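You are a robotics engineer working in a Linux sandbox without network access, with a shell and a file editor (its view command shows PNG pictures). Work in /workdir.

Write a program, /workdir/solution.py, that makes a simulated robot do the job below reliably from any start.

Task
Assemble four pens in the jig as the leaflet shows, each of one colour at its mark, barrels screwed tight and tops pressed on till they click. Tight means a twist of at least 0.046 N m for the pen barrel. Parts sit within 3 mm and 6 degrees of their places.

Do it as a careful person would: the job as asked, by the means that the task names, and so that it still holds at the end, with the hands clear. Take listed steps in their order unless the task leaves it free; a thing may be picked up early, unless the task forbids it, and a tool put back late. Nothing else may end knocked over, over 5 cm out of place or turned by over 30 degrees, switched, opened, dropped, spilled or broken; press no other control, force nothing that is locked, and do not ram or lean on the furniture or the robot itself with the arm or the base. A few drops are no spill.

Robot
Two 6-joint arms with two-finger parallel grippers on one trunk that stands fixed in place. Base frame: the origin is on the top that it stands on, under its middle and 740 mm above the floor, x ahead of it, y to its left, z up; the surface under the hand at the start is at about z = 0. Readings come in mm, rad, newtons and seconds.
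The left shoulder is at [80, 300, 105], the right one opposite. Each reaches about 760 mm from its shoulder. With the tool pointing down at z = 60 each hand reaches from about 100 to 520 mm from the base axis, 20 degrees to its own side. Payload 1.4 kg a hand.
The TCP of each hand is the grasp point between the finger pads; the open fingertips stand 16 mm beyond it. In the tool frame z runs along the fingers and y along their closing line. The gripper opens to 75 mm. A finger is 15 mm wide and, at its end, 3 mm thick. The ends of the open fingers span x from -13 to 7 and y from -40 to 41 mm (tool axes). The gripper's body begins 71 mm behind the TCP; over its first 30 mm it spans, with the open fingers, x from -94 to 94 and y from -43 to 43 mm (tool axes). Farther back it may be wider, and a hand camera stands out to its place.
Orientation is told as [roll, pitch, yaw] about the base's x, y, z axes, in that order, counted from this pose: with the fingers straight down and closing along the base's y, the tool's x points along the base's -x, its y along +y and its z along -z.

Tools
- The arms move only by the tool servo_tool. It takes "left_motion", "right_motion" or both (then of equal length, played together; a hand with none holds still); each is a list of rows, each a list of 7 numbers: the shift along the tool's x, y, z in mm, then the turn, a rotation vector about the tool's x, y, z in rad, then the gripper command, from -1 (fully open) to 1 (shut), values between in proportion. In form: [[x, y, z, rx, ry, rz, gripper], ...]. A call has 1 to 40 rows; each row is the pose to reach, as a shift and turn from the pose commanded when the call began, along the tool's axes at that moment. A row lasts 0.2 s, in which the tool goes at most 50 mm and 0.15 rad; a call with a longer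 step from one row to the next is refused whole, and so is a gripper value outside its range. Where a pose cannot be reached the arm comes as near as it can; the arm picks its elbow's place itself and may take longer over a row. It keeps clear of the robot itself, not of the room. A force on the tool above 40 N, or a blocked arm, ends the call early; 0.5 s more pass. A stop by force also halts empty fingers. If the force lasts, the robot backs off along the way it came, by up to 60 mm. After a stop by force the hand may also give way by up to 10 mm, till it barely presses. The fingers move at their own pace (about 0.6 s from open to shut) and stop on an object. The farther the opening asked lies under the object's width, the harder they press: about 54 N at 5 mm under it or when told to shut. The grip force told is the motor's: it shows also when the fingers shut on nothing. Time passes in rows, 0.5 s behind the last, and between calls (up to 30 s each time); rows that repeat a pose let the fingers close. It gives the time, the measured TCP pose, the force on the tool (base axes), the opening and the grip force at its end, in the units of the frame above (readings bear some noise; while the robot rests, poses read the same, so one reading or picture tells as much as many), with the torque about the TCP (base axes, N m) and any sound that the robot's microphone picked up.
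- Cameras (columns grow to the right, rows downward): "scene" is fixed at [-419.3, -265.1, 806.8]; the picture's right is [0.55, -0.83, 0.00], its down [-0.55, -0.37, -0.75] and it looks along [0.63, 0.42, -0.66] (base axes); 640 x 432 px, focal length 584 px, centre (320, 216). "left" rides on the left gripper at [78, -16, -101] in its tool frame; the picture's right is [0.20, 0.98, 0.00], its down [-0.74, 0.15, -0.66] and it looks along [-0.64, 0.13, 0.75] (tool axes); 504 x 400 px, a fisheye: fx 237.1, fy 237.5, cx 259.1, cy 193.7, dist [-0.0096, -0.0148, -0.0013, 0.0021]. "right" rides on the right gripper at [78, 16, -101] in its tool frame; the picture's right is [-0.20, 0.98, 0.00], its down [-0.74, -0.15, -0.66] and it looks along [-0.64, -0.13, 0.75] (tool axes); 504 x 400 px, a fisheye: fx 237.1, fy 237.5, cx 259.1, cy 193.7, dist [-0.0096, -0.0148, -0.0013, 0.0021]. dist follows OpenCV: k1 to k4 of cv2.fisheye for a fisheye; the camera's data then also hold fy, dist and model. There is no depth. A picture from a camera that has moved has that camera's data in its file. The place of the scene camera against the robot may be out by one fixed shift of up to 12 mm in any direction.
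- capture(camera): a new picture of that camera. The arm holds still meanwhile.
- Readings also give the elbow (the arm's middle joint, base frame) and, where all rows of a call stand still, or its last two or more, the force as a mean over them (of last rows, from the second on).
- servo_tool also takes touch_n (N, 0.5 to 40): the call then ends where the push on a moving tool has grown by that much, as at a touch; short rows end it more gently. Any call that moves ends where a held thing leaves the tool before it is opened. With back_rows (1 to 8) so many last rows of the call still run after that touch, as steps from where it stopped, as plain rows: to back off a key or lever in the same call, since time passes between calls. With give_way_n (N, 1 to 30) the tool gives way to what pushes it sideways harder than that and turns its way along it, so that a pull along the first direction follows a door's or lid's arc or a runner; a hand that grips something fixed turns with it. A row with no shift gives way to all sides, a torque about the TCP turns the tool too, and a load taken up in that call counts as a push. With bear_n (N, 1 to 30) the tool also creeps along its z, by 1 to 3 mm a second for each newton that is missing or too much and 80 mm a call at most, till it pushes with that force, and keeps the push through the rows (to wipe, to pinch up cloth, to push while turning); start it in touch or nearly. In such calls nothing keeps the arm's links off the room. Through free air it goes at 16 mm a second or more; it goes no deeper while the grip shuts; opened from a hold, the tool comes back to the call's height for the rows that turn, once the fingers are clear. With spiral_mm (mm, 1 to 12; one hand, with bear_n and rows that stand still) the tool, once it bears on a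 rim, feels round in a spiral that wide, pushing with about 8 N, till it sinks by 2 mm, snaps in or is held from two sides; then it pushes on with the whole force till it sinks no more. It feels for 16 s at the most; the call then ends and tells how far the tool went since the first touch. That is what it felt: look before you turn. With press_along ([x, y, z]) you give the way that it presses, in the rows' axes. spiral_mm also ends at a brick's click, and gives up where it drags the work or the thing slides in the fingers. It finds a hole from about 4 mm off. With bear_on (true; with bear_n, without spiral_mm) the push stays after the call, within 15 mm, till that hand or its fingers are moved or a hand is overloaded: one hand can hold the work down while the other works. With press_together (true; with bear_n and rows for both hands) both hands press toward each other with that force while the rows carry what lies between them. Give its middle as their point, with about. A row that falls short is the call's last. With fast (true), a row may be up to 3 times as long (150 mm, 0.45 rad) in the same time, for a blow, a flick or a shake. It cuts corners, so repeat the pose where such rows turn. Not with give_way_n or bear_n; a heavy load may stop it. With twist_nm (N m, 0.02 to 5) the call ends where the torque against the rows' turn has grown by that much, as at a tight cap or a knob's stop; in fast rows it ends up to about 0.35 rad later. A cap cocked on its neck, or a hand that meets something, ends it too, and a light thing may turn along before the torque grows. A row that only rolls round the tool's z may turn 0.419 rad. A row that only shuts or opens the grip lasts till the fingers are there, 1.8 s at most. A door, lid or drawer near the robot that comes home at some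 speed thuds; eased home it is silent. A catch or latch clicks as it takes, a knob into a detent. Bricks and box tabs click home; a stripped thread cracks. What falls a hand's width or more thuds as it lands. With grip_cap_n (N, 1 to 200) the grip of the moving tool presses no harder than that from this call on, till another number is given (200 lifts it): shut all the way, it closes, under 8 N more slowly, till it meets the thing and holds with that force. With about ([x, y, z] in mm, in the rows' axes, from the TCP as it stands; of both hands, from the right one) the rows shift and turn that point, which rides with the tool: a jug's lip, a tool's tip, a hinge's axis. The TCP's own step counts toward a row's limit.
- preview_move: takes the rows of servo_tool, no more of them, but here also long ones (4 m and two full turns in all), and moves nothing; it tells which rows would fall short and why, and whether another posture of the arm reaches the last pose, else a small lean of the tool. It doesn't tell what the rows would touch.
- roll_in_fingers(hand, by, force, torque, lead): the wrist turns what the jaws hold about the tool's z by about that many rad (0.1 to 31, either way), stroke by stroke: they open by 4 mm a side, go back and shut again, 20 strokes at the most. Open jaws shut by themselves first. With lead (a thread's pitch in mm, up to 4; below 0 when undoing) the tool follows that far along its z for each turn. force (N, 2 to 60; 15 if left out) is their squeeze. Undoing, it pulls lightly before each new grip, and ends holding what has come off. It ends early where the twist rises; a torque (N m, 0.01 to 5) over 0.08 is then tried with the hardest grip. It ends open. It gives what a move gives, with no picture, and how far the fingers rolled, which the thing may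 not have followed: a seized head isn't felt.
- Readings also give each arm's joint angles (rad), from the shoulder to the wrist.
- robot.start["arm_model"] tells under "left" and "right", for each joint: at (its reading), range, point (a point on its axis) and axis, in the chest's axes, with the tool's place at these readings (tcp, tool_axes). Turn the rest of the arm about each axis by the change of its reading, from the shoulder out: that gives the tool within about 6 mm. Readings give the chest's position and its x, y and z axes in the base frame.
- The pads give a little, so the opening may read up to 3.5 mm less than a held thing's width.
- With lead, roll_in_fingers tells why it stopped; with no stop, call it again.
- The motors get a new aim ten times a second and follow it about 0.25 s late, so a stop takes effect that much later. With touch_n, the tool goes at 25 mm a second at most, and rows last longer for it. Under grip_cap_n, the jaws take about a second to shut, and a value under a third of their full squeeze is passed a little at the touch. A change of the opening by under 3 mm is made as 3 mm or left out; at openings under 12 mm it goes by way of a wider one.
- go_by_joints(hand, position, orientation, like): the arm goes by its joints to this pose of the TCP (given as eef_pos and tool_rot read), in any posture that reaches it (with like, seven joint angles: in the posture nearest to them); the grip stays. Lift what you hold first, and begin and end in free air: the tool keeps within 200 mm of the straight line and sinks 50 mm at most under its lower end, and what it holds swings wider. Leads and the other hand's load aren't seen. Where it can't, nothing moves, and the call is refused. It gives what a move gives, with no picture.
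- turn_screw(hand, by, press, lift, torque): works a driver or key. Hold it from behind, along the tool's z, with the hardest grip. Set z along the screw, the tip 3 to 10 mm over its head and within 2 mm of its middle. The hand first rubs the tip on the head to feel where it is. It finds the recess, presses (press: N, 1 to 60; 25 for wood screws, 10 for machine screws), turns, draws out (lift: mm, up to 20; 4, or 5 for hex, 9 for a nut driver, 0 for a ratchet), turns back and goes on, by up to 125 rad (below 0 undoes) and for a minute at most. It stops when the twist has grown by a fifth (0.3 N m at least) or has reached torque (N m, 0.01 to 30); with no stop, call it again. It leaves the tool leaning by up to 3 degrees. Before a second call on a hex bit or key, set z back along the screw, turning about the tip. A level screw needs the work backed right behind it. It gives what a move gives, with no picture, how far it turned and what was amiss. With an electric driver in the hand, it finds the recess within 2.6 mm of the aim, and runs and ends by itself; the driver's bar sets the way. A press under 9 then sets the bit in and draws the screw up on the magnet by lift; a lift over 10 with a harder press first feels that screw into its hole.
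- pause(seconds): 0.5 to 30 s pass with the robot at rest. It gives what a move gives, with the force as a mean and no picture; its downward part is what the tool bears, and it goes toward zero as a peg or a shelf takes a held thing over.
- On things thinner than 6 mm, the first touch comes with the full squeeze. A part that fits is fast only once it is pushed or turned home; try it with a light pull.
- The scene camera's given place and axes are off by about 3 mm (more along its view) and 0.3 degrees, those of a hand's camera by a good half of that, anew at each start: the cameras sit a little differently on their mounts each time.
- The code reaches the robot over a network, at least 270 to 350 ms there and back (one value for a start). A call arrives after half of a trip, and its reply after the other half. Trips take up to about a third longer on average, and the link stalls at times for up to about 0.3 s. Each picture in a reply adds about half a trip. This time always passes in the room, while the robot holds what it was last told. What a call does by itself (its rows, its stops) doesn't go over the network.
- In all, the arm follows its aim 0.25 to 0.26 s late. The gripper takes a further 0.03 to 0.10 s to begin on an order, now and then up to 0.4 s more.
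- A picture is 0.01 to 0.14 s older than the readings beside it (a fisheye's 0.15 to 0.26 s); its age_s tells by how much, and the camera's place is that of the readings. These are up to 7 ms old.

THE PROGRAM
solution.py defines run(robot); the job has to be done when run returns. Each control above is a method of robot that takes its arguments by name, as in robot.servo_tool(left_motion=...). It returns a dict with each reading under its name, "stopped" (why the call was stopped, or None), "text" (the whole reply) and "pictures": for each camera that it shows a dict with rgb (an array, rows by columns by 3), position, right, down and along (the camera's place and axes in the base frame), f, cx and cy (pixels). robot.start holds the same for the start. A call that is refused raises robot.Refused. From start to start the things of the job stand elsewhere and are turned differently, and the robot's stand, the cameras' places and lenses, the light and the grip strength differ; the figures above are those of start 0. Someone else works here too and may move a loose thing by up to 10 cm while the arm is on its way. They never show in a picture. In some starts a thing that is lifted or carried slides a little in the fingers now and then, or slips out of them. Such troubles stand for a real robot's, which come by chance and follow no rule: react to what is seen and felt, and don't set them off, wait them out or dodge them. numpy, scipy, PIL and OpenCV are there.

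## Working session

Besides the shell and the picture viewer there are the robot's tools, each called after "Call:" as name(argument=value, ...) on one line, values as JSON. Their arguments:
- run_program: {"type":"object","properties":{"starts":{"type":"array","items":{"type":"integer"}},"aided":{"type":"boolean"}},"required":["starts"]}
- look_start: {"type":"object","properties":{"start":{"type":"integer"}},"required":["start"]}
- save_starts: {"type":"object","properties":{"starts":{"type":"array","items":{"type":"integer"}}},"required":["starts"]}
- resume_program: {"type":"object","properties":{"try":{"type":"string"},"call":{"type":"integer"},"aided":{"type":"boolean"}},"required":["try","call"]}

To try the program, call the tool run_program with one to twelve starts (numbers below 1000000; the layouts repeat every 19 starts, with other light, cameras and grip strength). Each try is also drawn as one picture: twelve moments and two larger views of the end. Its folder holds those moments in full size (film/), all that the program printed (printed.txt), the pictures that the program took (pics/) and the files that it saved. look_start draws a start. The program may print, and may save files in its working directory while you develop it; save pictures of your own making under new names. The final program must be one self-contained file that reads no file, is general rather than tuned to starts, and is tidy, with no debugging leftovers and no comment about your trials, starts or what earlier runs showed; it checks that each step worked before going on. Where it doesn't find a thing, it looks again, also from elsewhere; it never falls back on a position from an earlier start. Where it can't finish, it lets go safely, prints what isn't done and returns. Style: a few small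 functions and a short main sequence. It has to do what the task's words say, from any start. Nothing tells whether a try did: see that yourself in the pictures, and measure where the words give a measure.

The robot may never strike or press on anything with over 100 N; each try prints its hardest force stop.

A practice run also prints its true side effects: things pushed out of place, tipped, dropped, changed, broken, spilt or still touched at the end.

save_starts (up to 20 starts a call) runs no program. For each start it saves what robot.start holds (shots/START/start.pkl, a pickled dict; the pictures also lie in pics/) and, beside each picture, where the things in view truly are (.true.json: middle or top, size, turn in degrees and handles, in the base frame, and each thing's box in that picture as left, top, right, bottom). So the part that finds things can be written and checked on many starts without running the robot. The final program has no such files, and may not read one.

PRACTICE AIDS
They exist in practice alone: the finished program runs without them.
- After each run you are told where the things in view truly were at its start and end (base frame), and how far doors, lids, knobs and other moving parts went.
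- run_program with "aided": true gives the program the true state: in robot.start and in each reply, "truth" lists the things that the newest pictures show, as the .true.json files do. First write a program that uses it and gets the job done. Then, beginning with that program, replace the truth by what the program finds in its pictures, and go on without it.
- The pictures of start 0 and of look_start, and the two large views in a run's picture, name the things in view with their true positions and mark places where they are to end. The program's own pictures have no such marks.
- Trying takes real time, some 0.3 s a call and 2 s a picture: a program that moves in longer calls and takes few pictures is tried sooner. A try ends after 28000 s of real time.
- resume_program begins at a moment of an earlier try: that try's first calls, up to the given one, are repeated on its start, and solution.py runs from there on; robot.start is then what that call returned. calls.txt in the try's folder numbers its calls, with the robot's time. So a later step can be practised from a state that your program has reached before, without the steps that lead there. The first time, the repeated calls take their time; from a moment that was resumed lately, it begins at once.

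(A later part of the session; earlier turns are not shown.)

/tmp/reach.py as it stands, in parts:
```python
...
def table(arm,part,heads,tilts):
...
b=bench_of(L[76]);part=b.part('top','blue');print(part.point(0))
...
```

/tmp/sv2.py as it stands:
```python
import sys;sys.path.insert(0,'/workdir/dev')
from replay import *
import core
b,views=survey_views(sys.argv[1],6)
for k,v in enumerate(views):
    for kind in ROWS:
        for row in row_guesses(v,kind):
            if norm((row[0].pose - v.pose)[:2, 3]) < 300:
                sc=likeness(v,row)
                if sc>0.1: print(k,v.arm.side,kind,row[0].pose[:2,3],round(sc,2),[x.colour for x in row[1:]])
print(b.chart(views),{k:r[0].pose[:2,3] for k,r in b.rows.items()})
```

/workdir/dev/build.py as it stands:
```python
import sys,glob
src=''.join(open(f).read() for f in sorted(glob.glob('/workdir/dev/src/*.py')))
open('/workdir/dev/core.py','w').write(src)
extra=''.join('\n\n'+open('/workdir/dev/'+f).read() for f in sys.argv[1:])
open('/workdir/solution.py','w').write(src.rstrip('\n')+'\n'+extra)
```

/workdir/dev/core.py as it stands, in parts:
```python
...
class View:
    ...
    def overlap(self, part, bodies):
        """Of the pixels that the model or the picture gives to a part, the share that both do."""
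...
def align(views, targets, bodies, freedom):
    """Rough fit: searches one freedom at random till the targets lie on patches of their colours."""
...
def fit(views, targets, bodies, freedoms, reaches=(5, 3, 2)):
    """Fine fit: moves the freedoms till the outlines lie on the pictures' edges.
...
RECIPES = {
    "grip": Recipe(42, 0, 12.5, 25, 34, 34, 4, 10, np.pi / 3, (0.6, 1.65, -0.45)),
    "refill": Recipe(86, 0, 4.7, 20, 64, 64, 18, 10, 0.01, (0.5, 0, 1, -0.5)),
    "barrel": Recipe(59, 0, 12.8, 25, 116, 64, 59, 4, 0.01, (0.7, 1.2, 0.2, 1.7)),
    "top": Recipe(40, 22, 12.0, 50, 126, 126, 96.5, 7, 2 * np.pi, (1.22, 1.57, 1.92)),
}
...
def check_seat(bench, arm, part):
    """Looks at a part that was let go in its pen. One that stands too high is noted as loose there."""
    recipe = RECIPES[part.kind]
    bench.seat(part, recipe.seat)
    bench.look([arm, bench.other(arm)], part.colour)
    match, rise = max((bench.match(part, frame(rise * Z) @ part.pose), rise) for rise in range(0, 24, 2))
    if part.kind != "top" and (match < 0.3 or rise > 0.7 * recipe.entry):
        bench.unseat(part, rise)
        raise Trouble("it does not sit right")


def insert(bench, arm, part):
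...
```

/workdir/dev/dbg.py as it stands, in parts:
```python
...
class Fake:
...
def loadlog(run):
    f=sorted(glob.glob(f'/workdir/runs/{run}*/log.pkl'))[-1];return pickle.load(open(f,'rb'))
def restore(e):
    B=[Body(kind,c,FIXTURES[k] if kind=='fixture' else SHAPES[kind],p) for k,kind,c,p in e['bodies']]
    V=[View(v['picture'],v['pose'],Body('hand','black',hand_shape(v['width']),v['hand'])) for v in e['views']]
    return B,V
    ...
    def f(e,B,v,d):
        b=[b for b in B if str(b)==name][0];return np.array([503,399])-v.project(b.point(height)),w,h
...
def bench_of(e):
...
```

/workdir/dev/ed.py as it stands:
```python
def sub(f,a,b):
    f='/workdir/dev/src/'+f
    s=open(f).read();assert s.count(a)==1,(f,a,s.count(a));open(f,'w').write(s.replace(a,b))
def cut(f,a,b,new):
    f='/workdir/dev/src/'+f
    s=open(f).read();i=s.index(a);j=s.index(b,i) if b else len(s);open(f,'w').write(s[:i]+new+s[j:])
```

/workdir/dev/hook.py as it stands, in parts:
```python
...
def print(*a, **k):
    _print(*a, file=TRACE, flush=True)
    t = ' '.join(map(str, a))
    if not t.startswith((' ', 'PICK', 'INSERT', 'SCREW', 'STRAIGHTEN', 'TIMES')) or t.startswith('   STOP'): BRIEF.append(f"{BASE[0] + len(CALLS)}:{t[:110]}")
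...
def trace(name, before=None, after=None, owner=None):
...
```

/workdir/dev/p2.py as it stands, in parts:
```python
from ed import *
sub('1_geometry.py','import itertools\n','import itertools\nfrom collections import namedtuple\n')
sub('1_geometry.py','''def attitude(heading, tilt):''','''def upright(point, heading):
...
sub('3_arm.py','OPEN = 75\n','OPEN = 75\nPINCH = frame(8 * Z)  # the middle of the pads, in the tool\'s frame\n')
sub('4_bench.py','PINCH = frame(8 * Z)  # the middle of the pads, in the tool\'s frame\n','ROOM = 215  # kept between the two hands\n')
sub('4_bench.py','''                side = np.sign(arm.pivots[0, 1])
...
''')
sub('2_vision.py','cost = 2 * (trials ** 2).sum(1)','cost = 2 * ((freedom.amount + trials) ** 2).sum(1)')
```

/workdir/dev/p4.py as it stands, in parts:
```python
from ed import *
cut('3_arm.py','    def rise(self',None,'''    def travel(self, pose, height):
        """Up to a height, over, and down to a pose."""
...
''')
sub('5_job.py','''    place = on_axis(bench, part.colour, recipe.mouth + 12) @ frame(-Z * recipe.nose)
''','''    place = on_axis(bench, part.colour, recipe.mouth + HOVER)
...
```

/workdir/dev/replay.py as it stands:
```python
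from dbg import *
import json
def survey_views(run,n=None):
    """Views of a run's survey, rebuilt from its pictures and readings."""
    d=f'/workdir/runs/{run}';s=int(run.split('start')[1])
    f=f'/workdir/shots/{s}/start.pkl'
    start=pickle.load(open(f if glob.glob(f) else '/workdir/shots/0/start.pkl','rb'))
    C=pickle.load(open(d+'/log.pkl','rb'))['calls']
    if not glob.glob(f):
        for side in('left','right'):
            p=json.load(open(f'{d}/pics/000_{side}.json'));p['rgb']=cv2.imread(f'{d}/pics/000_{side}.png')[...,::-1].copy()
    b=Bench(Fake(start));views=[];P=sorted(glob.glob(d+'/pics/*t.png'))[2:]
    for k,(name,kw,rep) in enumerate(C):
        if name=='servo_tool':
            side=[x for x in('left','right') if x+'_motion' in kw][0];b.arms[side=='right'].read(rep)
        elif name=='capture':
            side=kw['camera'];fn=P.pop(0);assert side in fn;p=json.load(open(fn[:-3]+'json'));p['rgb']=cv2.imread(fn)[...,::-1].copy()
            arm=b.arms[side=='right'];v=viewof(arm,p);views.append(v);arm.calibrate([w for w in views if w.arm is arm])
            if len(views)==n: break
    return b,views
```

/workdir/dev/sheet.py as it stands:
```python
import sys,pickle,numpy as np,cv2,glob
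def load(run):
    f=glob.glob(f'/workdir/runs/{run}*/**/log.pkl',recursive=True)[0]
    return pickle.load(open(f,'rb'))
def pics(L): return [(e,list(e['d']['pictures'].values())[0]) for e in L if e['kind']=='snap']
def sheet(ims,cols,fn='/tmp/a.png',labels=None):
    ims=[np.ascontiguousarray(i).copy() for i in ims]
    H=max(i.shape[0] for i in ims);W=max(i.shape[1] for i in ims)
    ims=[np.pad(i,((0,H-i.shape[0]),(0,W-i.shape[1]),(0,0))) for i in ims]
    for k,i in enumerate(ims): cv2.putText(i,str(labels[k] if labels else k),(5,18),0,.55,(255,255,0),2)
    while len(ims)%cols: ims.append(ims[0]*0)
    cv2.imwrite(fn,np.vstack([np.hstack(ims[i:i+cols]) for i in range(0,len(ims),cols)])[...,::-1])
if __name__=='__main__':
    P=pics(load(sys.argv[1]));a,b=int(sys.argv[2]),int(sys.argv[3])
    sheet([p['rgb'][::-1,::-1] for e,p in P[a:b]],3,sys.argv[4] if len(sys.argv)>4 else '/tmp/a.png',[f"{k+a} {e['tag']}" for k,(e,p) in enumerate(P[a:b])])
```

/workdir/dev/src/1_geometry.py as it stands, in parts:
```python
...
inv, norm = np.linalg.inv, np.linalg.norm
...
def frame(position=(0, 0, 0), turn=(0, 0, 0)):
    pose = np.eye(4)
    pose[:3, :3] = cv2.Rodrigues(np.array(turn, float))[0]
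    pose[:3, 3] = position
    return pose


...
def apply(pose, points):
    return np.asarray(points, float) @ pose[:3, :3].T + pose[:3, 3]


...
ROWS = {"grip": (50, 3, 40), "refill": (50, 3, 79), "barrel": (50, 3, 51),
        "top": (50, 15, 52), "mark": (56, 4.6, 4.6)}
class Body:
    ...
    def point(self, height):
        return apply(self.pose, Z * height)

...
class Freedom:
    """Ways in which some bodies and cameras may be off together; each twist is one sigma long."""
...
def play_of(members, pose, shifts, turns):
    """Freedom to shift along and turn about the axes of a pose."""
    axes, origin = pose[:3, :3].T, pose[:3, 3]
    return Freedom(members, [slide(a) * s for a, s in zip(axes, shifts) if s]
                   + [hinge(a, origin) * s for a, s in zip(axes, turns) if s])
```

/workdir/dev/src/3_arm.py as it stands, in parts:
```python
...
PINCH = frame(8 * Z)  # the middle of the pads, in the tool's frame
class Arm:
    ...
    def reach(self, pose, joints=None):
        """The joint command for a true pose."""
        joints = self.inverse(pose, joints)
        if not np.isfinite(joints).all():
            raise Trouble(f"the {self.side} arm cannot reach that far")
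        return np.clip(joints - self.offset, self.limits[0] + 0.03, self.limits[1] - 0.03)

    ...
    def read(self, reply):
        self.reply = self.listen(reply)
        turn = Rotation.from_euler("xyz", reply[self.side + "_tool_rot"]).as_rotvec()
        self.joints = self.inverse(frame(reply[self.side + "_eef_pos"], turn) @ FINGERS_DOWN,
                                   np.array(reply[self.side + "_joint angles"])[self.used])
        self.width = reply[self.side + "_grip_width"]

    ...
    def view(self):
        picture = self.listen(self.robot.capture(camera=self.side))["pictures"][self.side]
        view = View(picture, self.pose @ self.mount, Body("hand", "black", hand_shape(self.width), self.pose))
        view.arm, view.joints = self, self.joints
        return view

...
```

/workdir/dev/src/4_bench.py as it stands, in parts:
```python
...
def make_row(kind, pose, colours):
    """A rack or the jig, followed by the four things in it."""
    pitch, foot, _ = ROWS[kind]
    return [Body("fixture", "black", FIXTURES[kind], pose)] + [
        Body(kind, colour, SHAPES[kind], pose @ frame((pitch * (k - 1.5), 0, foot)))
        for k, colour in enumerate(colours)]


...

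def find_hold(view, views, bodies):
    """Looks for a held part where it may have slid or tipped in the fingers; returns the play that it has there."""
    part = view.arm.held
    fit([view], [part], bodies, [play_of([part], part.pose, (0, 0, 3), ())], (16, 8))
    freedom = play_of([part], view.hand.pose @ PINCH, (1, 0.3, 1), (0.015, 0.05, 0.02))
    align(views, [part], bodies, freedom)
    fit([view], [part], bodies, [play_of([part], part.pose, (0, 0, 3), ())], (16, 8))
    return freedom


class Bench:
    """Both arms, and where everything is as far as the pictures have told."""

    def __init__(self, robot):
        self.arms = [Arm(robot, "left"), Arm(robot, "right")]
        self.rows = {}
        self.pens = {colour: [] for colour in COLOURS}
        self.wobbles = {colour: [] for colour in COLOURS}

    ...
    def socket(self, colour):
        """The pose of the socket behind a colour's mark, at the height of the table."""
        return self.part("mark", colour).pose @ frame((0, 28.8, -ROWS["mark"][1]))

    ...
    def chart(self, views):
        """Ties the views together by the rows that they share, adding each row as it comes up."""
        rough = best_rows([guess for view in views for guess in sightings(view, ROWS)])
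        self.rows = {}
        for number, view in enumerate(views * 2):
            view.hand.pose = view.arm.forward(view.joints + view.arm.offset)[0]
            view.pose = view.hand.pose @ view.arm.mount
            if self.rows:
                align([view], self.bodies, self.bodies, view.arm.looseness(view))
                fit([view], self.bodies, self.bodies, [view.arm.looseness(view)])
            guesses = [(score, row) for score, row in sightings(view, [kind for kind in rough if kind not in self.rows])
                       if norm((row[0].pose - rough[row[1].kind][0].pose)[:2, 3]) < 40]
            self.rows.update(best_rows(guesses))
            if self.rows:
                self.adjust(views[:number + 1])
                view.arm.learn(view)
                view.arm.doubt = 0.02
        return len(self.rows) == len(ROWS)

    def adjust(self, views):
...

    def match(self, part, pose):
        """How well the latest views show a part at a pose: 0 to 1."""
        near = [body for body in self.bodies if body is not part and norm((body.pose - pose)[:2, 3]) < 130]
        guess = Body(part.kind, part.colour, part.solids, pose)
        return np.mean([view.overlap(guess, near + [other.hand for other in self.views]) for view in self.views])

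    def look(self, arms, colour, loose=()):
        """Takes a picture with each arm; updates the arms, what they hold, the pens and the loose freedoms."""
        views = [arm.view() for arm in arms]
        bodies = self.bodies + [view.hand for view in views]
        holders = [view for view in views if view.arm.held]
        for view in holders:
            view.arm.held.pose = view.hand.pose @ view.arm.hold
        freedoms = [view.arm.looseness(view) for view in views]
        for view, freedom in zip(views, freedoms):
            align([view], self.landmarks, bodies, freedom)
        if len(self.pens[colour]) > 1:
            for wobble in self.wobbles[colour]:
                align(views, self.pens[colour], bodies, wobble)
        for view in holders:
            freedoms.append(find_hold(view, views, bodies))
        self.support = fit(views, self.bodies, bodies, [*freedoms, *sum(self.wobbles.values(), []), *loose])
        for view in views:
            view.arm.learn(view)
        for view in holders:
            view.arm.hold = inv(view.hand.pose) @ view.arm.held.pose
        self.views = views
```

```bash
cd /workdir/dev; python3 /tmp/sv2.py 016_start6 & python3 /tmp/sv2.py 015_start6 > /tmp/o2; wait; cat /tmp/o2; grep -c "^  left\|^  right" ../runs/016_start6/trace.txt
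```

```text
0 left grip [ 328.01 -100.  ] 0.19 ['blue', 'green', 'red', 'black']
0 left top [319.54 -93.23] 0.46 ['blue', 'green', 'red', 'black']
0 left mark [257.05 138.63] 0.77 ['blue', 'red', 'green', 'black']
1 right grip [ 342.54 -104.53] 0.27 ['blue', 'green', 'red', 'black']
1 right barrel [ 334.91 -104.24] 0.12 ['blue', 'green', 'red', 'black']
1 right top [ 335.52 -105.6 ] 0.55 ['blue', 'green', 'red', 'black']
2 left mark [248.35 139.78] 0.73 ['blue', 'red', 'green', 'black']
4 left grip [303.05 309.81] 0.33 ['red', 'black', 'blue', 'green']
4 left refill [307.91 367.23] 0.44 ['green', 'blue', 'black', 'red']
4 left barrel [296.14 310.02] 0.2 ['red', 'black', 'blue', 'green']
4 left top [336.4 370.2] 0.11 ['green', 'blue', 'black', 'red']
4 left top [297.77 308.93] 0.45 ['red', 'black', 'blue', 'green']
4 left mark [238.21 132.07] 0.66 ['blue', 'red', 'green', 'black']
4 left mark [344.74 310.29] 0.33 ['green', 'blue', 'black', 'red']
False {'top': array([ 341.49, -115.59]), 'mark': array([254.88, 131.9 ]), 'grip': array([327.62, 319.03]), 'refill': array([326.62, 379.29])}
0 left grip [ 327.94 -100.  ] 0.19 ['blue', 'green', 'red', 'black']
0 left top [319.47 -93.24] 0.46 ['blue', 'green', 'red', 'black']
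0 left mark [257.03 138.62] 0.77 ['blue', 'red', 'green', 'black']
1 right grip [ 342.65 -104.49] 0.24 ['blue', 'green', 'red', 'black']
1 right top [ 335.38 -105.72] 0.53 ['blue', 'green', 'red', 'black']
2 left top [322.9  -27.59] 0.23 ['black', 'red', 'green', 'blue']
2 left mark [248.41 139.79] 0.74 ['blue', 'red', 'green', 'black']
4 left grip [303.88 310.29] 0.35 ['red', 'black', 'blue', 'green']
4 left refill [307.89 368.24] 0.5 ['green', 'blue', 'black', 'red']
4 left barrel [340.71 373.21] 0.14 ['green', 'blue', 'black', 'red']
4 left barrel [294.7  310.11] 0.17 ['red', 'black', 'blue', 'green']
4 left top [298.93 309.45] 0.4 ['red', 'black', 'blue', 'green']
4 left mark [238.68 132.3 ] 0.66 ['blue', 'red', 'green', 'black']
4 left mark [345.35 310.97] 0.34 ['green', 'blue', 'black', 'red']
False {'top': array([ 339.74, -116.04]), 'mark': array([253.5 , 131.53]), 'grip': array([326.44, 318.47]), 'refill': array([325.42, 378.73])}
10
```

```bash
cd /workdir/dev; cat > /tmp/sv5.py <<'EOF'
import sys;sys.path.insert(0,'/workdir/dev')
from dbg import *
K=['grip','refill','barrel','top']
for run in sys.argv[1:]:
    e=loadlog(run)['log'][0];b=bench_of(e);B,V=restore(e);s=run+' '
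    for k in K:
        s+=k+':'
        for k2 in [k]+[x for x in K if x!=k]:
            row=make_row(k2,b.rows[k][0].pose,[x.colour for x in b.rows[k][1:]])
            B=[x for x in b.bodies if x not in b.rows[k]]+row
            if k2!=k: fit(V,row,B,[play_of(row,row[0].pose,(10,10,0),(0,0,0.05))],(7,5,3))
            s+=' %.2f'%max(np.mean([v.overlap(x,B) for x in row[1:]]) for v in V if norm((v.pose-row[0].pose)[:2,3])<300)
        s+=' | '
    print(s,flush=True)
EOF
python3 /tmp/sv5.py 017_start29 016_start6 017_start25 017_start31 017_start13 > /tmp/o1 2>&1 & python3 /tmp/sv5.py 017_start19 017_start21 017_start27 017_start28 017_start33 > /tmp/o2 2>&1; wait; cat /tmp/o1 /tmp/o2
```

```text
017_start29 grip: 0.64 0.03 0.37 0.34 | refill: 0.42 0.03 0.18 0.12 | barrel: 0.84 0.43 0.22 0.33 | top: 0.83 0.36 0.02 0.30 | 
016_start6 grip: 0.72 0.02 0.41 0.35 | refill: 0.54 0.00 0.12 0.00 | barrel: 0.87 0.41 0.26 0.35 | top: 0.82 0.31 0.06 0.29 | 
017_start25 grip: 0.72 0.02 0.43 0.34 | refill: 0.65 0.00 0.13 0.00 | barrel: 0.85 0.44 0.22 0.37 | top: 0.82 0.32 0.02 0.30 | 
017_start31 grip: 0.66 0.02 0.43 0.35 | refill: 0.53 0.00 0.12 0.00 | barrel: 0.78 0.34 0.23 0.36 | top: 0.81 0.38 0.09 0.31 | 
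017_start13 grip: 0.68 0.02 0.39 0.34 | refill: 0.55 0.00 0.19 0.00 | barrel: 0.88 0.45 0.23 0.38 | top: 0.75 0.28 0.00 0.28 | 
017_start19 grip: 0.75 0.02 0.45 0.37 | refill: 0.68 0.01 0.15 0.02 | barrel: 0.83 0.37 0.20 0.36 | top: 0.81 0.32 0.07 0.30 | 
017_start21 grip: 0.69 0.01 0.40 0.36 | refill: 0.50 0.01 0.11 0.01 | barrel: 0.81 0.33 0.22 0.37 | top: 0.82 0.33 0.10 0.32 | 
017_start27 grip: 0.70 0.01 0.39 0.35 | refill: 0.45 0.00 0.10 0.00 | barrel: 0.76 0.41 0.23 0.37 | top: 0.82 0.37 0.05 0.30 | 
017_start28 grip: 0.69 0.02 0.40 0.33 | refill: 0.48 0.00 0.16 0.05 | barrel: 0.81 0.35 0.20 0.37 | top: 0.79 0.33 0.05 0.29 | 
017_start33 grip: 0.67 0.03 0.46 0.38 | refill: 0.51 0.00 0.15 0.00 | barrel: 0.86 0.40 0.20 0.37 | top: 0.83 0.39 0.05 0.31 | 
```

```bash
cd /workdir/dev; cat > /tmp/reach2.py <<'EOF'
exec(open('/tmp/reach.py').read().split("T=(")[0])
T=(0.1,0.15,0.2,0.25,0.3,0.35,0.4,0.5);print(T)
table(b.arms[0],part,(-1.3,-1.1,-0.9,-0.7,-0.5,-0.3,0,0.5,1),T)
table(b.arms[1],part,(0.9,1.2,1.5),(0.1,0.3,0.5,0.7))
RECIPES['refill']=RECIPES['refill']._replace(pinch=78)
table(b.arms[0],part,(-1.1,-0.9,-0.7,-0.5,-0.3,0),T)
print(b.arms[0].offset)
EOF
python3 /tmp/reach2.py
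```

```text
[164.48 263.61   2.98]
[[-2.58 -1.54  0.03 -1.54  0.03 -2.06]
 [ 3.02  2.06  3.05  1.54  3.11  2.06]] [[ 60.1 300.3  64.1]
 [ 80.1 300.1 105. ]]
(0.1, 0.15, 0.2, 0.25, 0.3, 0.35, 0.4, 0.5)
-1.30: -0.05(1, 9)  -0.06(1, 9)  -0.07(1, 9)  -0.09(1, 9)  -0.11(1, 9)  -0.13(1, 9)  -0.16(1, 9)  -0.21(1, 9)  
-1.10: -0.02(1, 9)  -0.03(1, 9)  -0.04(1, 9)  -0.05(1, 9)  -0.06(1, 9)  -0.08(1, 9)  -0.11(1, 9)  -0.16(1, 9)  
-0.90:  0.00(1, 9)   0.00(1, 9)  -0.00(1, 9)  -0.01(1, 9)  -0.02(1, 9)  -0.03(1, 9)  -0.05(1, 9)  -0.11(1, 9)  
-0.70:  0.01(2, 9)   0.03(1, 9)   0.03(1, 9)   0.03(1, 9)   0.02(1, 9)   0.02(1, 9)   0.00(1, 9)  -0.04(1, 9)  
-0.50:  0.01(2, 9)   0.05(1, 9)   0.06(1, 9)   0.06(1, 9)   0.06(1, 9)   0.06(1, 9)   0.06(1, 9)   0.02(1, 9)  
-0.30:  0.01(2, 9)   0.07(1, 9)   0.08(1, 9)   0.09(1, 9)   0.10(1, 9)   0.10(1, 9)   0.10(0,13)   0.08(0,13)  
 0.00:  0.01(2, 9)   0.08(2, 9)   0.05(0,13)   0.02(0,13)  -0.01(0,13)  -0.04(0,13)  -0.06(0,13)  -0.11(0,13)  
 0.50:  0.01(2, 9)  -0.01(0,13)  -0.05(0,13)  -0.09(0,13)  -0.12(0,13)  -0.16(0,13)  -0.20(0,13)  -0.27(0,13)  
 1.00:  0.01(2, 9)   0.07(1, 9)   0.06(0,13)   0.04(0,13)   0.01(0,13)  -0.01(0,13)  -0.02(0,13)  -0.06(0,13)  
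 0.90:  -inf(0, 6)   -inf(0, 6)   -inf(0, 6)  -0.01(1,12)  
 1.20:  -inf(0, 6)   -inf(0, 6)   -inf(0, 6)   0.18(1,12)  
 1.50:  -inf(0, 6)   -inf(0, 6)   -inf(0, 6)   0.20(1,12)  
-1.10:  0.00(1, 9)  -0.00(1, 9)  -0.01(1, 9)  -0.02(1, 9)  -0.04(1, 9)  -0.06(1, 9)  -0.08(1, 9)  -0.13(1, 9)  
-0.90:  0.03(1, 9)   0.03(1, 9)   0.03(1, 9)   0.02(1, 9)   0.01(1, 9)  -0.01(1, 9)  -0.03(1, 9)  -0.08(1, 9)  
-0.70:  0.04(2, 9)   0.06(1, 9)   0.06(1, 9)   0.06(1, 9)   0.05(1, 9)   0.04(1, 9)   0.03(1, 9)  -0.02(1, 9)  
-0.50:  0.04(2, 9)   0.08(1, 9)   0.09(1, 9)   0.09(1, 9)   0.09(1, 9)   0.09(1, 9)   0.08(1, 9)   0.05(1, 9)  
-0.30:  0.04(2, 9)   0.10(1, 9)   0.11(1, 9)   0.12(1, 9)   0.11(0,13)   0.09(0,13)   0.08(0,13)   0.06(0,13)  
 0.00:  0.04(2, 9)   0.03(0,13)   0.00(0,13)  -0.02(0,13)  -0.05(0,13)  -0.07(0,13)  -0.10(0,13)  -0.14(0,13)  
[ 0.   -0.    0.01 -0.05 -0.01  0.04]
```

```bash
cd /workdir/dev; cat > /tmp/e2.py <<'EOF'
import sys;sys.path.insert(0,'/workdir/dev')
from ed import *
G,V,A,B,J='1_geometry.py','2_vision.py','3_arm.py','4_bench.py','5_job.py'
cut(B,"def find_hold(","class Bench:",'''def match(views, part, pose, bodies):
    """How well some views show a part at a pose: 0 to 1."""
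    near = [body for body in bodies if body is not part and norm((body.pose - pose)[:2, 3]) < 130]
    return np.mean([view.overlap(Body(part.kind, part.colour, part.solids, pose), near) for view in views])


def find_hold(view, views, bodies):
    """Looks for a held part where it may have slid or tipped in the fingers; returns the play that it has there."""
    part = view.arm.held
    slid = max(range(-12, 13, 3), key=lambda d: match([view], part, part.pose @ frame(d * Z), bodies) - abs(d) / 200)
    part.pose = part.pose @ frame(slid * Z)
    freedom = play_of([part], view.hand.pose @ PINCH, (1, 0.3, 1.5), (0.015, 0.05, 0.02))
    align(views, [part], bodies, freedom)
    return freedom


''')
cut(B,"    def match(self, part, pose):","    def look(","")
sub(B,"        return len(self.rows) == len(ROWS)\n",'''        return len(self.rows) == len(ROWS) and sorted(self.borne_out(row, views) for row in self.rows.values())[1] > 0.5

    def borne_out(self, row, views):
        """How well the best view shows a row as it is charted; the thin refills never show well."""
        return max(np.mean([match([view], part, part.pose, self.bodies) for part in row[1:]]) for view in views)
''')
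sub(J,"    match, rise = max((bench.match(part, frame(rise * Z) @ part.pose), rise) for rise in range(0, 24, 2))\n    if part.kind != \"top\" and (match < 0.3","    score, rise = max((match(bench.views, part, frame(rise * Z) @ part.pose, bench.bodies), rise) for rise in range(0, 24, 2))\n    if part.kind != \"top\" and (score < 0.3")
EOF
python3 /tmp/e2.py; python3 build.py hook.py; cat > /tmp/hold.py <<'EOF'
import sys;sys.path.insert(0,'/workdir/dev')
from dbg import *
import core
H={'grip':30,'refill':49,'barrel':35,'top':27}
def cases(runs,every):
    for run in runs:
        L=loadlog(run)['log'];n=0
        for k,e in enumerate(L):
            if e['tag'].startswith('insert') and any(a['held']!='None' for a in e['arms']):
                n+=1
                if n%every==0: yield run,k,e
rng=np.random.default_rng(0);R={}
for run,k,e in cases(sys.argv[2:],int(sys.argv[1])):
    out=[]
    b=bench_of(e);arm=next(a for a in b.arms if a.held);part=arm.held;p0=part.point(H[part.kind]);n0=part.point(RECIPES[part.kind].nose)
    T=[t for v in e['views'] for t in v['truth'] or [] if part.kind in t['name']]
    if not T: continue
    tz=min(T,key=lambda t:norm(np.array(t['centre'])-p0+(8,0,0)))['centre'][2]
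    for d in (0,rng.choice([-9,-5,5,9])):
        b=bench_of(e);arm=next(a for a in b.arms if a.held);part=arm.held
        arm.hold=frame((rng.normal()*.7,0,0))@arm.hold@frame(d*Z);b.look(b.eyes,part.colour)
        out+=[part.point(H[part.kind])[2]-tz,norm((part.point(RECIPES[part.kind].nose)-n0)[:2])]
    R.setdefault(part.kind,[]).append([p0[2]-tz]+out)
    if max(abs(out[0]),abs(out[2]))>3 or max(out[1],out[3])>1.2: print(run,k,part,np.array(R[part.kind][-1]),d,flush=True)
for k,r in R.items(): print(k,len(r),np.mean(r,0),np.std(r,0))
EOF
python3 /tmp/hold.py 3 017_start27 017_start19 017_start31 > /tmp/o1 2>&1 & python3 /tmp/hold.py 3 017_start28 017_start25 017_start33 > /tmp/o2 2>&1; wait; cat /tmp/o1 /tmp/o2
```

```text
017_start27 61 blue barrel [1.87 0.63 1.35 0.19 1.59] -9
017_start27 64 blue barrel [1.55 0.44 1.26 0.45 1.25] 9
017_start27 68 blue barrel [1.51 0.53 1.21 0.35 1.15] -5
017_start27 71 blue barrel [1.02 0.17 1.24 0.17 1.24] 9
017_start27 75 blue barrel [1.54 0.22 1.29 0.21 1.3 ] 5
017_start27 78 blue barrel [1.42 0.6  1.24 0.48 1.24] -5
017_start27 81 blue barrel [1.95 0.72 1.38 0.46 1.5 ] -5
017_start27 91 red barrel [ 0.81 -0.71  1.59 -0.05  1.21] 5
017_start27 122 red top [-31.38 -42.87   1.76  -9.4    0.64] 9
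017_start27 125 red top [-57.71 -53.52   2.37 -48.59   2.93] 5
017_start27 128 red top [-57.07 -53.49   0.58 -62.58   0.27] -9
017_start27 132 red top [-59.4  -53.77   1.92 -49.45   4.26] 5
017_start27 135 red top [-58.05 -53.2    1.83 -58.37   1.93] -5
017_start27 139 red top [-54.17 -51.96   5.07 -43.32   7.75] 9
017_start27 142 red top [-58.9  -54.2    2.57 -48.58   1.14] 5
017_start27 145 red top [-58.04 -53.72   2.45 -48.82   3.07] 5
017_start27 149 red top [-59.32 -54.16   1.72 -49.73   3.78] 5
017_start27 152 red top [-59.39 -54.57   1.65 -59.91   2.27] -5
017_start27 156 red top [-51.87 -52.38   0.22 -43.7    1.33] 9
017_start31 52 blue barrel [2.49 1.61 1.23 1.6  1.24] 9
017_start31 55 blue barrel [ 1.09  0.53  0.76 -5.19  0.84] -9
017_start31 69 blue barrel [2.46 1.   1.27 0.89 1.29] 5
017_start31 72 blue barrel [ 2.14  0.82  1.27 -3.86  1.07] -9
017_start31 76 blue barrel [ 2.1  -0.03  1.67  0.26  1.55] 9
017_start31 79 blue barrel [1.86 0.37 1.22 0.14 1.4 ] -5
017_start31 110 red barrel [  0.93  -0.18   0.77 -11.08   0.77] -9
017_start31 131 green barrel [ 1.71 -0.12  1.21 -0.55  1.39] -5
grip 10 [0.17 0.06 0.41 0.19 0.4 ] [0.85 0.74 0.24 0.93 0.29]
refill 10 [-0.71 -0.92  0.48 -0.99  0.53] [0.59 0.34 0.3  0.33 0.28]
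barrel 42 [ 1.26  0.42  0.83 -0.13  0.85] [0.57 0.39 0.42 2.04 0.42]
top 19 [-32.34 -30.89   1.38 -27.98   1.77] [27.26 25.49  1.19 25.08  1.87]
017_start28 40 red refill [-0.37 -0.76  1.24 -0.8   1.42] 9
017_start28 50 blue barrel [1.75 0.64 1.63 1.03 1.32] 9
017_start28 53 blue barrel [ 1.33  0.98  0.88 -7.73  2.41] -9
017_start28 57 blue barrel [1.17 0.74 1.6  0.5  1.74] -5
017_start28 60 blue barrel [ 0.59  1.86  0.75 -0.75  2.47] -9
017_start28 64 blue barrel [1.8  1.29 1.32 1.14 1.4 ] 9
017_start28 67 blue barrel [ 0.75  0.24  1.1  -0.46  1.76] -5
017_start28 74 blue barrel [0.96 0.38 1.53 0.31 1.58] 5
017_start28 77 blue barrel [ 0.79  0.88  0.96 -0.08  1.37] -5
017_start28 81 blue barrel [-15.22 -15.96   0.85 -15.22   1.55] -5
017_start28 147 red top [-66.2  -64.6    1.58 -69.93   2.18] 5
017_start28 150 red top [-89.82 -86.32   1.81 -81.44   2.75] 5
017_start28 153 red top [-92.   -86.53   2.02 -82.42   3.92] 5
grip 9 [0.55 0.09 0.38 0.11 0.39] [0.65 0.36 0.24 0.35 0.13]
refill 9 [-0.68 -1.01  0.48 -1.07  0.45] [0.51 0.17 0.34 0.14 0.39]
barrel 33 [ 0.3   0.11  0.64 -0.24  0.78] [2.79 2.87 0.42 3.04 0.65]
top 12 [-21.59 -20.7    0.96 -20.39   1.25] [35.75 34.14  0.54 33.35  1.07]
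```

```bash
cd /workdir/dev; python3 - <<'EOF'
from ed import *
sub('4_bench.py',"key=lambda d: match([view], part,","key=lambda d: match(views, part,")
EOF
python3 build.py hook.py; grep "INSERT red top" -A14 ../runs/017_start27/trace.txt | grep look | head -4 | cut -c1-200;  grep "INSERT red top" -A14 ../runs/017_start28/trace.txt | grep look | head -4 | cut -c1-200
sed -i 's/if max(abs(out\[0\]),abs(out\[2\]))>3 or max(out\[1\],out\[3\])>1.2:/if max(abs(out[0]),abs(out[2]))>3 or max(out[1],out[3])>2:/; s/    if not T: continue/    if not T or abs(min(T,key=lambda t:norm(np.array(t["centre"])-p0+(8,0,0)))["centre"][2]-p0[2])>6: continue/' /tmp/hold.py
python3 /tmp/hold.py 3 017_start27 017_start19 017_start31 > /tmp/o1 2>&1 & python3 /tmp/hold.py 3 017_start28 017_start25 017_start33 > /tmp/o2 2>&1; wait; cat /tmp/o1 /tmp/o2
```

```text
  look 118 call 588 sup 14/869 miss [-1.25 -3.46 31.61] lean [-0.    0.02] hold [ 1.12 -0.02 -0.64] [-0.26  0.01] pen [ 0.92 -0.84] foot 135.6 TRUE ([280.0, -6.0, 163.0], -90.0, 1, [136.0, 191.0])
  look 119 call 593 sup 15/826 miss [ 2.1  -1.7   7.89] lean [-0.01 -0.01] hold [ 1.16 -0.04 -0.35] [-0.25  0.01] pen [ 0.1  -0.35] foot 111.9 TRUE ([283.0, -4.0, 140.0], -90.0, 1, [113.0, 167.0])
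  look 120 call 596 sup 0/777 miss [  0.95  -1.68 -14.94] lean [-0.   -0.01] hold [ 5.62 -0.39 18.96] [-0.24  0.02] pen [-0.19  1.61] foot 89.1 TRUE ([281.0, -3.0, 137.0], -90.0, 2, [110.0, 164.0])
  look 121 call 599 sup 0/791 miss [-0.67  0.29 -2.4 ] lean [0. 0.] hold [ 7.02 -0.49 24.86] [-0.24  0.02] pen [-0.29  1.67] foot 101.6 TRUE ([279.0, 0.0, 156.0], -90.0, 2, [129.0, 184.0])
  look 143 call 713 sup 15/745 miss [-3.26 -2.09 28.41] lean [0.01 0.04] hold [ 0.57  0.05 -1.13] [-0.26  0.01] pen [-2.53 -1.19] foot 132.4 TRUE ([225.0, 43.0, 160.0], -89.0, 1, [133.0, 187.0])
  look 144 call 718 sup 11/741 miss [ 2.17 -2.84  6.45] lean [-0.01 -0.  ] hold [ 0.74  0.01 -1.42] [-0.26  0.01] pen [-3.14  0.13] foot 110.4 TRUE ([230.0, 44.0, 138.0], -90.0, 1, [111.0, 165.0])
  look 145 call 722 sup 0/680 miss [  0.06  -2.31 -17.89] lean [ 0. -0.] hold [ 7.04 -0.15 21.86] [-0.26  0.01] pen [-3.87  2.03] foot 86.0 TRUE ([227.0, 47.0, 137.0], -89.0, 1, [110.0, 165.0])
  look 146 call 725 sup 2/635 miss [ -2.63  -4.65 -14.56] lean [0.01 0.05] hold [14.59 -0.79 39.77] [-0.31  0.02] pen [-3.49  2.45] foot 89.4 TRUE ([226.0, 48.0, 160.0], -90.0, 1, [133.0, 187.0])
017_start31 121 red barrel [ 0.5   0.39  0.17 -2.54  2.32] -5
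grip 10 [ 0.17 -0.    0.33  0.07  0.4 ] [0.85 0.75 0.26 0.67 0.31]
refill 10 [-0.71 -1.    0.46 -0.96  0.49] [0.59 0.31 0.29 0.35 0.25]
barrel 42 [1.26 0.54 0.79 0.4  0.88] [0.57 0.36 0.4  0.57 0.46]
top 8 [-1.13 -1.17  0.54 -1.13  0.46] [0.32 0.25 0.26 0.17 0.3 ]
017_start25 44 blue refill [-0.2  -0.79  0.39 -3.56  0.71] -5
grip 9 [ 0.55 -0.08  0.41  0.12  0.47] [0.65 0.33 0.33 0.41 0.27]
refill 9 [-0.68 -1.03  0.53 -1.31  0.5 ] [0.51 0.18 0.31 0.81 0.38]
barrel 32 [0.79 0.68 0.6  0.61 0.66] [0.53 0.46 0.39 0.5  0.46]
top 9 [-1.23 -1.22  0.72 -1.2   0.68] [0.59 0.6  0.23 0.57 0.26]
```

```bash
cd /workdir/dev; cat > /tmp/hold2.py <<'EOF'
import sys;sys.path.insert(0,'/workdir/dev')
from dbg import *
for run,k in (('017_start27',120),('017_start28',145)):
    L=loadlog(run)['log'];b=bench_of(L[k]);b0=bench_of(L[k-1])
    for a,a0 in zip(b.arms,b0.arms): a.hold=a0.hold;a.offset=a0.offset
    arm=next(a for a in b.arms if a.held);part=arm.held
    for x,y in zip(b.bodies,b0.bodies): x.pose=y.pose
    b.wobbles={c:[Freedom(m,f.twists.T) for m,f in zip((b.pens[c],b.pens[c][-1:]),fs)] for c,fs in b0.wobbles.items()}
    b.look(b.eyes,'red');print(part.point(0),part.point(27),b.support[part],apply(inv(PINCH)@arm.hold,Z*40),b.socket('red')[:3,3])
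EOF
python3 /tmp/hold2.py; cat exp_barrel.py | head -60
```

```text
[288.28  -9.16 108.95] [288.38  -9.32 135.95] 9.278823026998582 [ 0.92 -0.07 -0.32] [287.16  -8.85  -0.  ]
[222.45  49.25 109.85] [222.5   48.95 136.84] 9.821362402921709 [ 0.43 -0.02 -0.17] [225.67  49.38  -0.  ]

def tilted(bench, arm, part, height, offset=(0, 0), low=(0, 0), roll=0):
    """nose at axis + offset; the rim's side toward `low` (vector, rad) is lowest"""
    pose = carrying(bench, arm, part, height) @ arm.hold
    p = pose[:3, 3]
    turn = np.cross(Z, (*low, 0))
    return frame(p + (*offset, 0)) @ frame(turn=turn) @ frame(turn=Z * roll) @ frame(-p) @ pose @ inv(arm.hold)
def path_of(arm, poses):
    path = [arm.aim]
    for p in poses: path.append(arm.reach(p, path[-1] + arm.offset))
    return path[1:]
def unit(a): return np.array([np.cos(a), np.sin(a)])
def m_A(b, arm, part):
    lower(b, arm, part, 66, 1.5)
    down = (inv(arm.command)[:3, :3] @ (arm.command[:3, :3] @ arm.pose[:3, :3].T @ -Z)).tolist()
    arm.read(arm.robot.servo_tool(**{arm.side + '_motion': [[0, 0, 0, 0, 0, 0, 1]] * 3}, bear_n=8, spiral_mm=3, press_along=down))
    print('  A text', [l for l in arm.reply['text'].splitlines() if 'eef' not in l and len(l) > 60][:4], arm.reply['stopped'], nose(arm, part))
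    arm.resync()
def m_B(b, arm, part, tilt=0):
    low = unit(arm.heading(part.pose)) * tilt
    poses = [tilted(b, arm, part, h, low=low * s) for h, s in zip(np.linspace(69, 60, 6), (0.3, 0.6, 1, 1, 1, 1))]
    poses += [tilted(b, arm, part, 60, unit(k * np.pi / 4) * (0.3 + 2.5 * min(k, 60 - k) / 30), low) for k in range(60)]
    poses += [tilted(b, arm, part, 60, low=low * s) for s in (0.7, 0.4, 0)]
    arm.move(path_of(arm, poses))
def m_C(b, arm, part): m_B(b, arm, part, 0.07)
def m_D(b, arm, part):
    u = unit(arm.heading(part.pose))
    poses = [tilted(b, arm, part, h, 2 * u, 0.08 * u * s) for h, s in zip(np.linspace(69, 60, 8), (0.3, 0.6, 1, 1, 1, 1, 1, 1))]
    arm.move(path_of(arm, poses), rest=0)
    poses = [tilted(b, arm, part, 60, d * u, 0.08 * u) for d in np.linspace(2, -2.5, 14)]
    poses += [tilted(b, arm, part, 60, -2.5 * u * s, 0.08 * u * s) for s in np.linspace(1, 0, 8)]
    arm.move(path_of(arm, poses), shake=0.8)
def m_E(b, arm, part, off=0.0, tilt=0.08, h=60):
    poses = [tilted(b, arm, part, z) for z in np.linspace(69, h, 5)]
    for k in range(33):
        s = min(1, (k + 1) / 3, (32 - k) / 8); u = unit(k * np.pi / 5)
        poses.append(tilted(b, arm, part, h, off * u * s, tilt * u * s))
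    arm.move(path_of(arm, poses), rest=1)
def m_G(b, arm, part): m_E(b, arm, part, off=-1.5)
def m_F(b, arm, part):
    poses = [tilted(b, arm, part, z) for z in np.linspace(69, 60, 6)]
    poses += [tilted(b, arm, part, 60, roll=0.35 * np.sin(k * np.pi / 12)) for k in range(25)]
    arm.move(path_of(arm, poses), shake=0.8)
def _run(robot):
    bench = Bench(robot); bench.survey()
    colour = COLOURS[int(abs(robot.start['left_eef_pos'][2]) * 10) % 4]
    for kind in 'grip', 'refill': add(bench, bench.part(kind, colour))
    part = bench.part('barrel', colour); arm = pick(bench, part, 0); recipe = RECIPES['barrel']
    bench.go(arm, carrying(bench, arm, part, recipe.summit + HOVER))
    bench.stand_by(bench.other(arm), on_axis(bench, colour, recipe.summit))
    bench.look([arm, bench.other(arm)], colour)
    lead_in(bench, arm, part)
    res = {}
    for m in 'BCDEGFBCDEGFBCDEGFAAA':
        print(' METHOD', m)
        try:
            line_up(bench, arm, part, 64, 1.0)
            globals()['m_' + m](bench, arm, part)
            z1 = nose(arm, part)[2]
            lower(bench, arm, part, 56, 1.5)
```

```bash
cd /workdir/dev; sed -n 60,80p exp_barrel.py; for d in ../runs/016_*; do echo $d; grep -h "RESULT\|A text" $d/trace.txt | cut -c1-260 | head -8; cat $d/printed.txt | head -3 | cut -c1-400; done
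```

```text
            lower(bench, arm, part, 56, 1.5)
            bench.look([arm, bench.other(arm)], colour)
            t = truth_of(bench, part); ok = t[3][0] < 61.5
            print(' RESULT', m, ok, z1, t)
            res[m] = res.get(m, '') + '01'[ok]
            lower(bench, arm, part, 73, 3)
        except Trouble as e:
            print(m, e); back_off(bench, part); break
    print(arm.side, colour, res)
../runs/016_start0
 RESULT B True 60.30831616382123 ([230.0, -8.0, 94.0], -73.0, 0, [59.0, 129.0])
 RESULT C True 59.60182879094252 ([230.0, -8.0, 94.0], -73.0, 0, [59.0, 129.0])
 RESULT D True 59.22950993204394 ([230.0, -9.0, 94.0], -73.0, 1, [59.0, 129.0])
 RESULT E True 59.44650217222983 ([230.0, -8.0, 94.0], -73.0, 0, [59.0, 129.0])
 RESULT G True 59.37921548276189 ([230.0, -8.0, 94.0], -73.0, 1, [59.0, 129.0])
 RESULT F True 59.79670726248851 ([230.0, -8.0, 94.0], -80.0, 0, [59.0, 129.0])
 RESULT B True 59.56070865124359 ([230.0, -8.0, 94.0], -79.0, 0, [59.0, 129.0])
 RESULT C True 59.50419810141038 ([230.0, -8.0, 94.0], -80.0, 0, [59.0, 129.0])
267:right green {'B': '111', 'C': '111', 'D': '111', 'E': '111', 'G': '111', 'F': '111', 'A': '111'} | real 750
../runs/016_start1
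 RESULT B True 63.84324908724828 ([230.0, -9.0, 94.0], -71.0, 1, [59.0, 129.0])
 RESULT C True 60.0291583693586 ([230.0, -9.0, 94.0], -71.0, 0, [59.0, 129.0])
 RESULT D True 59.774737270943845 ([230.0, -9.0, 94.0], -71.0, 1, [59.0, 129.0])
 RESULT E True 59.36507526450016 ([230.0, -9.0, 94.0], -71.0, 1, [59.0, 129.0])
 RESULT G True 60.51997805247481 ([230.0, -9.0, 94.0], -71.0, 1, [59.0, 129.0])
 RESULT F True 59.63879811947865 ([230.0, -9.0, 94.0], -79.0, 1, [59.0, 129.0])
 RESULT B True 59.72771092608875 ([230.0, -8.0, 94.0], -79.0, 1, [59.0, 129.0])
 RESULT C True 59.55243339356066 ([230.0, -8.0, 94.0], -79.0, 0, [59.0, 129.0])
265:right green {'B': '111', 'C': '111', 'D': '111', 'E': '111', 'G': '111', 'F': '111', 'A': '111'} | real 776
../runs/016_start12
 RESULT B True 60.24796486103975 ([280.0, 48.0, 94.0], -75.0, 0, [59.0, 129.0])
 RESULT C True 59.56205971244387 ([281.0, 48.0, 94.0], -75.0, 1, [59.0, 129.0])
 RESULT D True 59.390641176133144 ([281.0, 48.0, 94.0], -75.0, 0, [59.0, 129.0])
 RESULT E True 62.88472257248213 ([280.0, 48.0, 94.0], -75.0, 0, [59.0, 129.0])
 RESULT G True 59.72640998702408 ([280.0, 48.0, 94.0], -75.0, 0, [59.0, 129.0])
 RESULT F True 59.68542321887217 ([280.0, 48.0, 94.0], -81.0, 0, [59.0, 129.0])
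 RESULT B True 60.311935673834256 ([280.0, 48.0, 94.0], -82.0, 0, [59.0, 129.0])
 RESULT C True 59.36446699907552 ([280.0, 48.0, 94.0], -82.0, 0, [59.0, 129.0])
268:right red {'B': '111', 'C': '111', 'D': '111', 'E': '111', 'G': '111', 'F': '111', 'A': '111'} | real 783
../runs/016_start2
 RESULT B True 60.40921095822877 ([280.0, -2.0, 94.0], -78.0, 0, [59.0, 129.0])
 RESULT C True 59.33731332748566 ([280.0, -2.0, 94.0], -78.0, 0, [59.0, 129.0])
 RESULT D True 59.77024812596983 ([280.0, -2.0, 94.0], -78.0, 0, [59.0, 129.0])
 RESULT E True 59.273428578295984 ([280.0, -2.0, 94.0], -78.0, 0, [59.0, 129.0])
 RESULT G True 59.22577763874935 ([280.0, -2.0, 94.0], -78.0, 0, [59.0, 129.0])
 RESULT F True 59.63923382015918 ([280.0, -2.0, 94.0], -85.0, 0, [59.0, 129.0])
 RESULT B True 60.579781694370936 ([280.0, -2.0, 94.0], -84.0, 0, [59.0, 129.0])
 RESULT C True 59.388521892237236 ([280.0, -2.0, 94.0], -84.0, 0, [59.0, 129.0])
270:right red {'B': '111', 'C': '110', 'D': '110', 'E': '111', 'G': '111', 'F': '111', 'A': '111'} | real 811
../runs/016_start4
 RESULT B True 61.13400926273104 ([280.0, -2.0, 94.0], -77.0, 0, [59.0, 129.0])
 RESULT C True 59.85131608857442 ([281.0, -2.0, 94.0], -77.0, 1, [59.0, 129.0])
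 RESULT D True 60.176748888912975 ([280.0, -2.0, 94.0], -77.0, 0, [59.0, 129.0])
 RESULT E True 60.94539206789408 ([281.0, -2.0, 94.0], -77.0, 1, [59.0, 129.0])
 RESULT G True 61.082835649185014 ([280.0, -2.0, 94.0], -77.0, 0, [59.0, 129.0])
 RESULT F True 59.78905933588805 ([280.0, -2.0, 94.0], -85.0, 0, [59.0, 129.0])
 RESULT B True 60.270990864268114 ([280.0, -2.0, 94.0], -84.0, 0, [59.0, 129.0])
 RESULT C True 59.95360163152457 ([280.0, -2.0, 94.0], -85.0, 0, [59.0, 129.0])
273:right red {'B': '110', 'C': '111', 'D': '111', 'E': '111', 'G': '111', 'F': '111', 'A': '111'} | real 755
../runs/016_start6
 RESULT B True 61.27577935063992 ([281.0, 203.0, 94.0], -75.0, 1, [59.0, 129.0])
 RESULT C True 60.52157259936634 ([281.0, 204.0, 94.0], -75.0, 1, [59.0, 129.0])
 RESULT D True 60.41020705578856 ([280.0, 204.0, 94.0], -75.0, 0, [59.0, 129.0])
 RESULT E True 60.33793815046852 ([281.0, 204.0, 94.0], -74.0, 1, [59.0, 129.0])
 RESULT G True 60.583771542100095 ([281.0, 204.0, 94.0], -75.0, 0, [59.0, 129.0])
 RESULT F True 60.75066351037216 ([280.0, 204.0, 94.0], -82.0, 0, [59.0, 129.0])
 RESULT B True 61.128132477096145 ([280.0, 204.0, 94.0], -82.0, 0, [59.0, 129.0])
 RESULT C True 60.95592980976802 ([281.0, 204.0, 94.0], -81.0, 0, [59.0, 129.0])
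276:left blue {'B': '111', 'C': '111', 'D': '111', 'E': '111', 'G': '111', 'F': '111', 'A': '111'} | real 820
```

```bash
cd /workdir/dev; grep -h TEXT ../runs/017_*/trace.txt | sed 's/TEXT [0-9]* //' | sed 's/[0-9.]\+/N/g' | sort | uniq -c | sort -rn | head -12 | cut -c1-220; python3 - <<'EOF'
import glob,re
for d in sorted(glob.glob('/workdir/runs/017_*')):
    cur=None;out=[]
    for l in open(d+'/trace.txt'):
        if l.startswith('SCREW'): cur=[l.split()[1]];out.append(cur)
        m=re.match(r'    roll 0 \(.*?\) (\S+)',l)
        if m: cur.append(round(float(m[1])*100))
    for c in out: print(d[-2:],*c)
EOF
```

```text
     27    ['heard: snap']
      1    ['left hand out of reach, approached as far as the arm can: row N (row N: the arm would meet the other arm; short by N mm and N rad)']
      1    ["right hand out of reach, approached as far as the arm can: row N (row N: the arm would meet the robot's body; short by N mm and N rad)"]
13 blue -12 -11 -14 -13 -12 -8 -5 0 -2
13 red -17 -18 -13 -11 -14 -12 -7 -4 -4
13 green -17 -19 -14 -14 -15 -18 -9 -4 0
13 black -11 -17 -14 -17 -17 -17 -7 -2 -3
19 blue -12 -12 -14 -15 -14 -16 -1 0 3
19 red -19 -15 -13 -14 -12 -17 -4 -1 2
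19 green -13 -15 -13 -16 -12 -13 -1 -2 -4
19 black -13 -14 -12 -17 -12 -16 -8 -2 -2
21 blue -14 -16 -15 -13 -14 -16 -3 0 0
21 red -15 -12 -15 -13 -15 -9 -4 -3 -2
21 green -11 -14 -11 -13 -12 -14 -6 -2 -1
21 black -14 -14 -11 -14 -12 -13 -4 -3 -2
25 blue -10 -10 -11 -8 -14 -15 -7 -1 -5 -7 -6 -3 -10 -10 -10 -5 -8 -10 -6 -8
25 red -14 -15 -11 -18 -14 -13 -7 -8 -6 -5
25 green -15 -14 -12 -17 -11 -14 -5 -3 -5
25 black -14 -12 -10 -16 -14 -17 -2 -1 2
27 red -12 -14 -14 -12 -15 -15 -3 1 2
27 green -15 -13 -13 -14 -13 -13 -1 2 4
27 black -11 -13 -12 -14 -18 -13 -5 -1 1
28 red -10 -16 -17 -14 -13 -15 -2 3 2
28 green -15 -11 -15 -12 -14 -15 -4 2 -1
29 blue -17 -15 -13 -16 -16 -11 -9 -6 -8
29 red -12 -15 -13 -18 -16 -16 -8 -7 -3
29 black -13 -12 -10 -13 -10 -13 0 -1 -2
31 green -12 -10 -11 -13 -10 -11 -1 6 8
31 black -13 -12 -12 -12 -12 -12 0 4 4
33 blue -15 -12 -14 -19 -11 -12 -4 -2 0
33 red -17 -15 -12 -15 -12 -11 -4 2 -1
33 green -13 -13 -12 -12 -13 -10 -5 -3 -5
33 black -11 -13 -15 -14 -14 -16 -8 -4 -3
```

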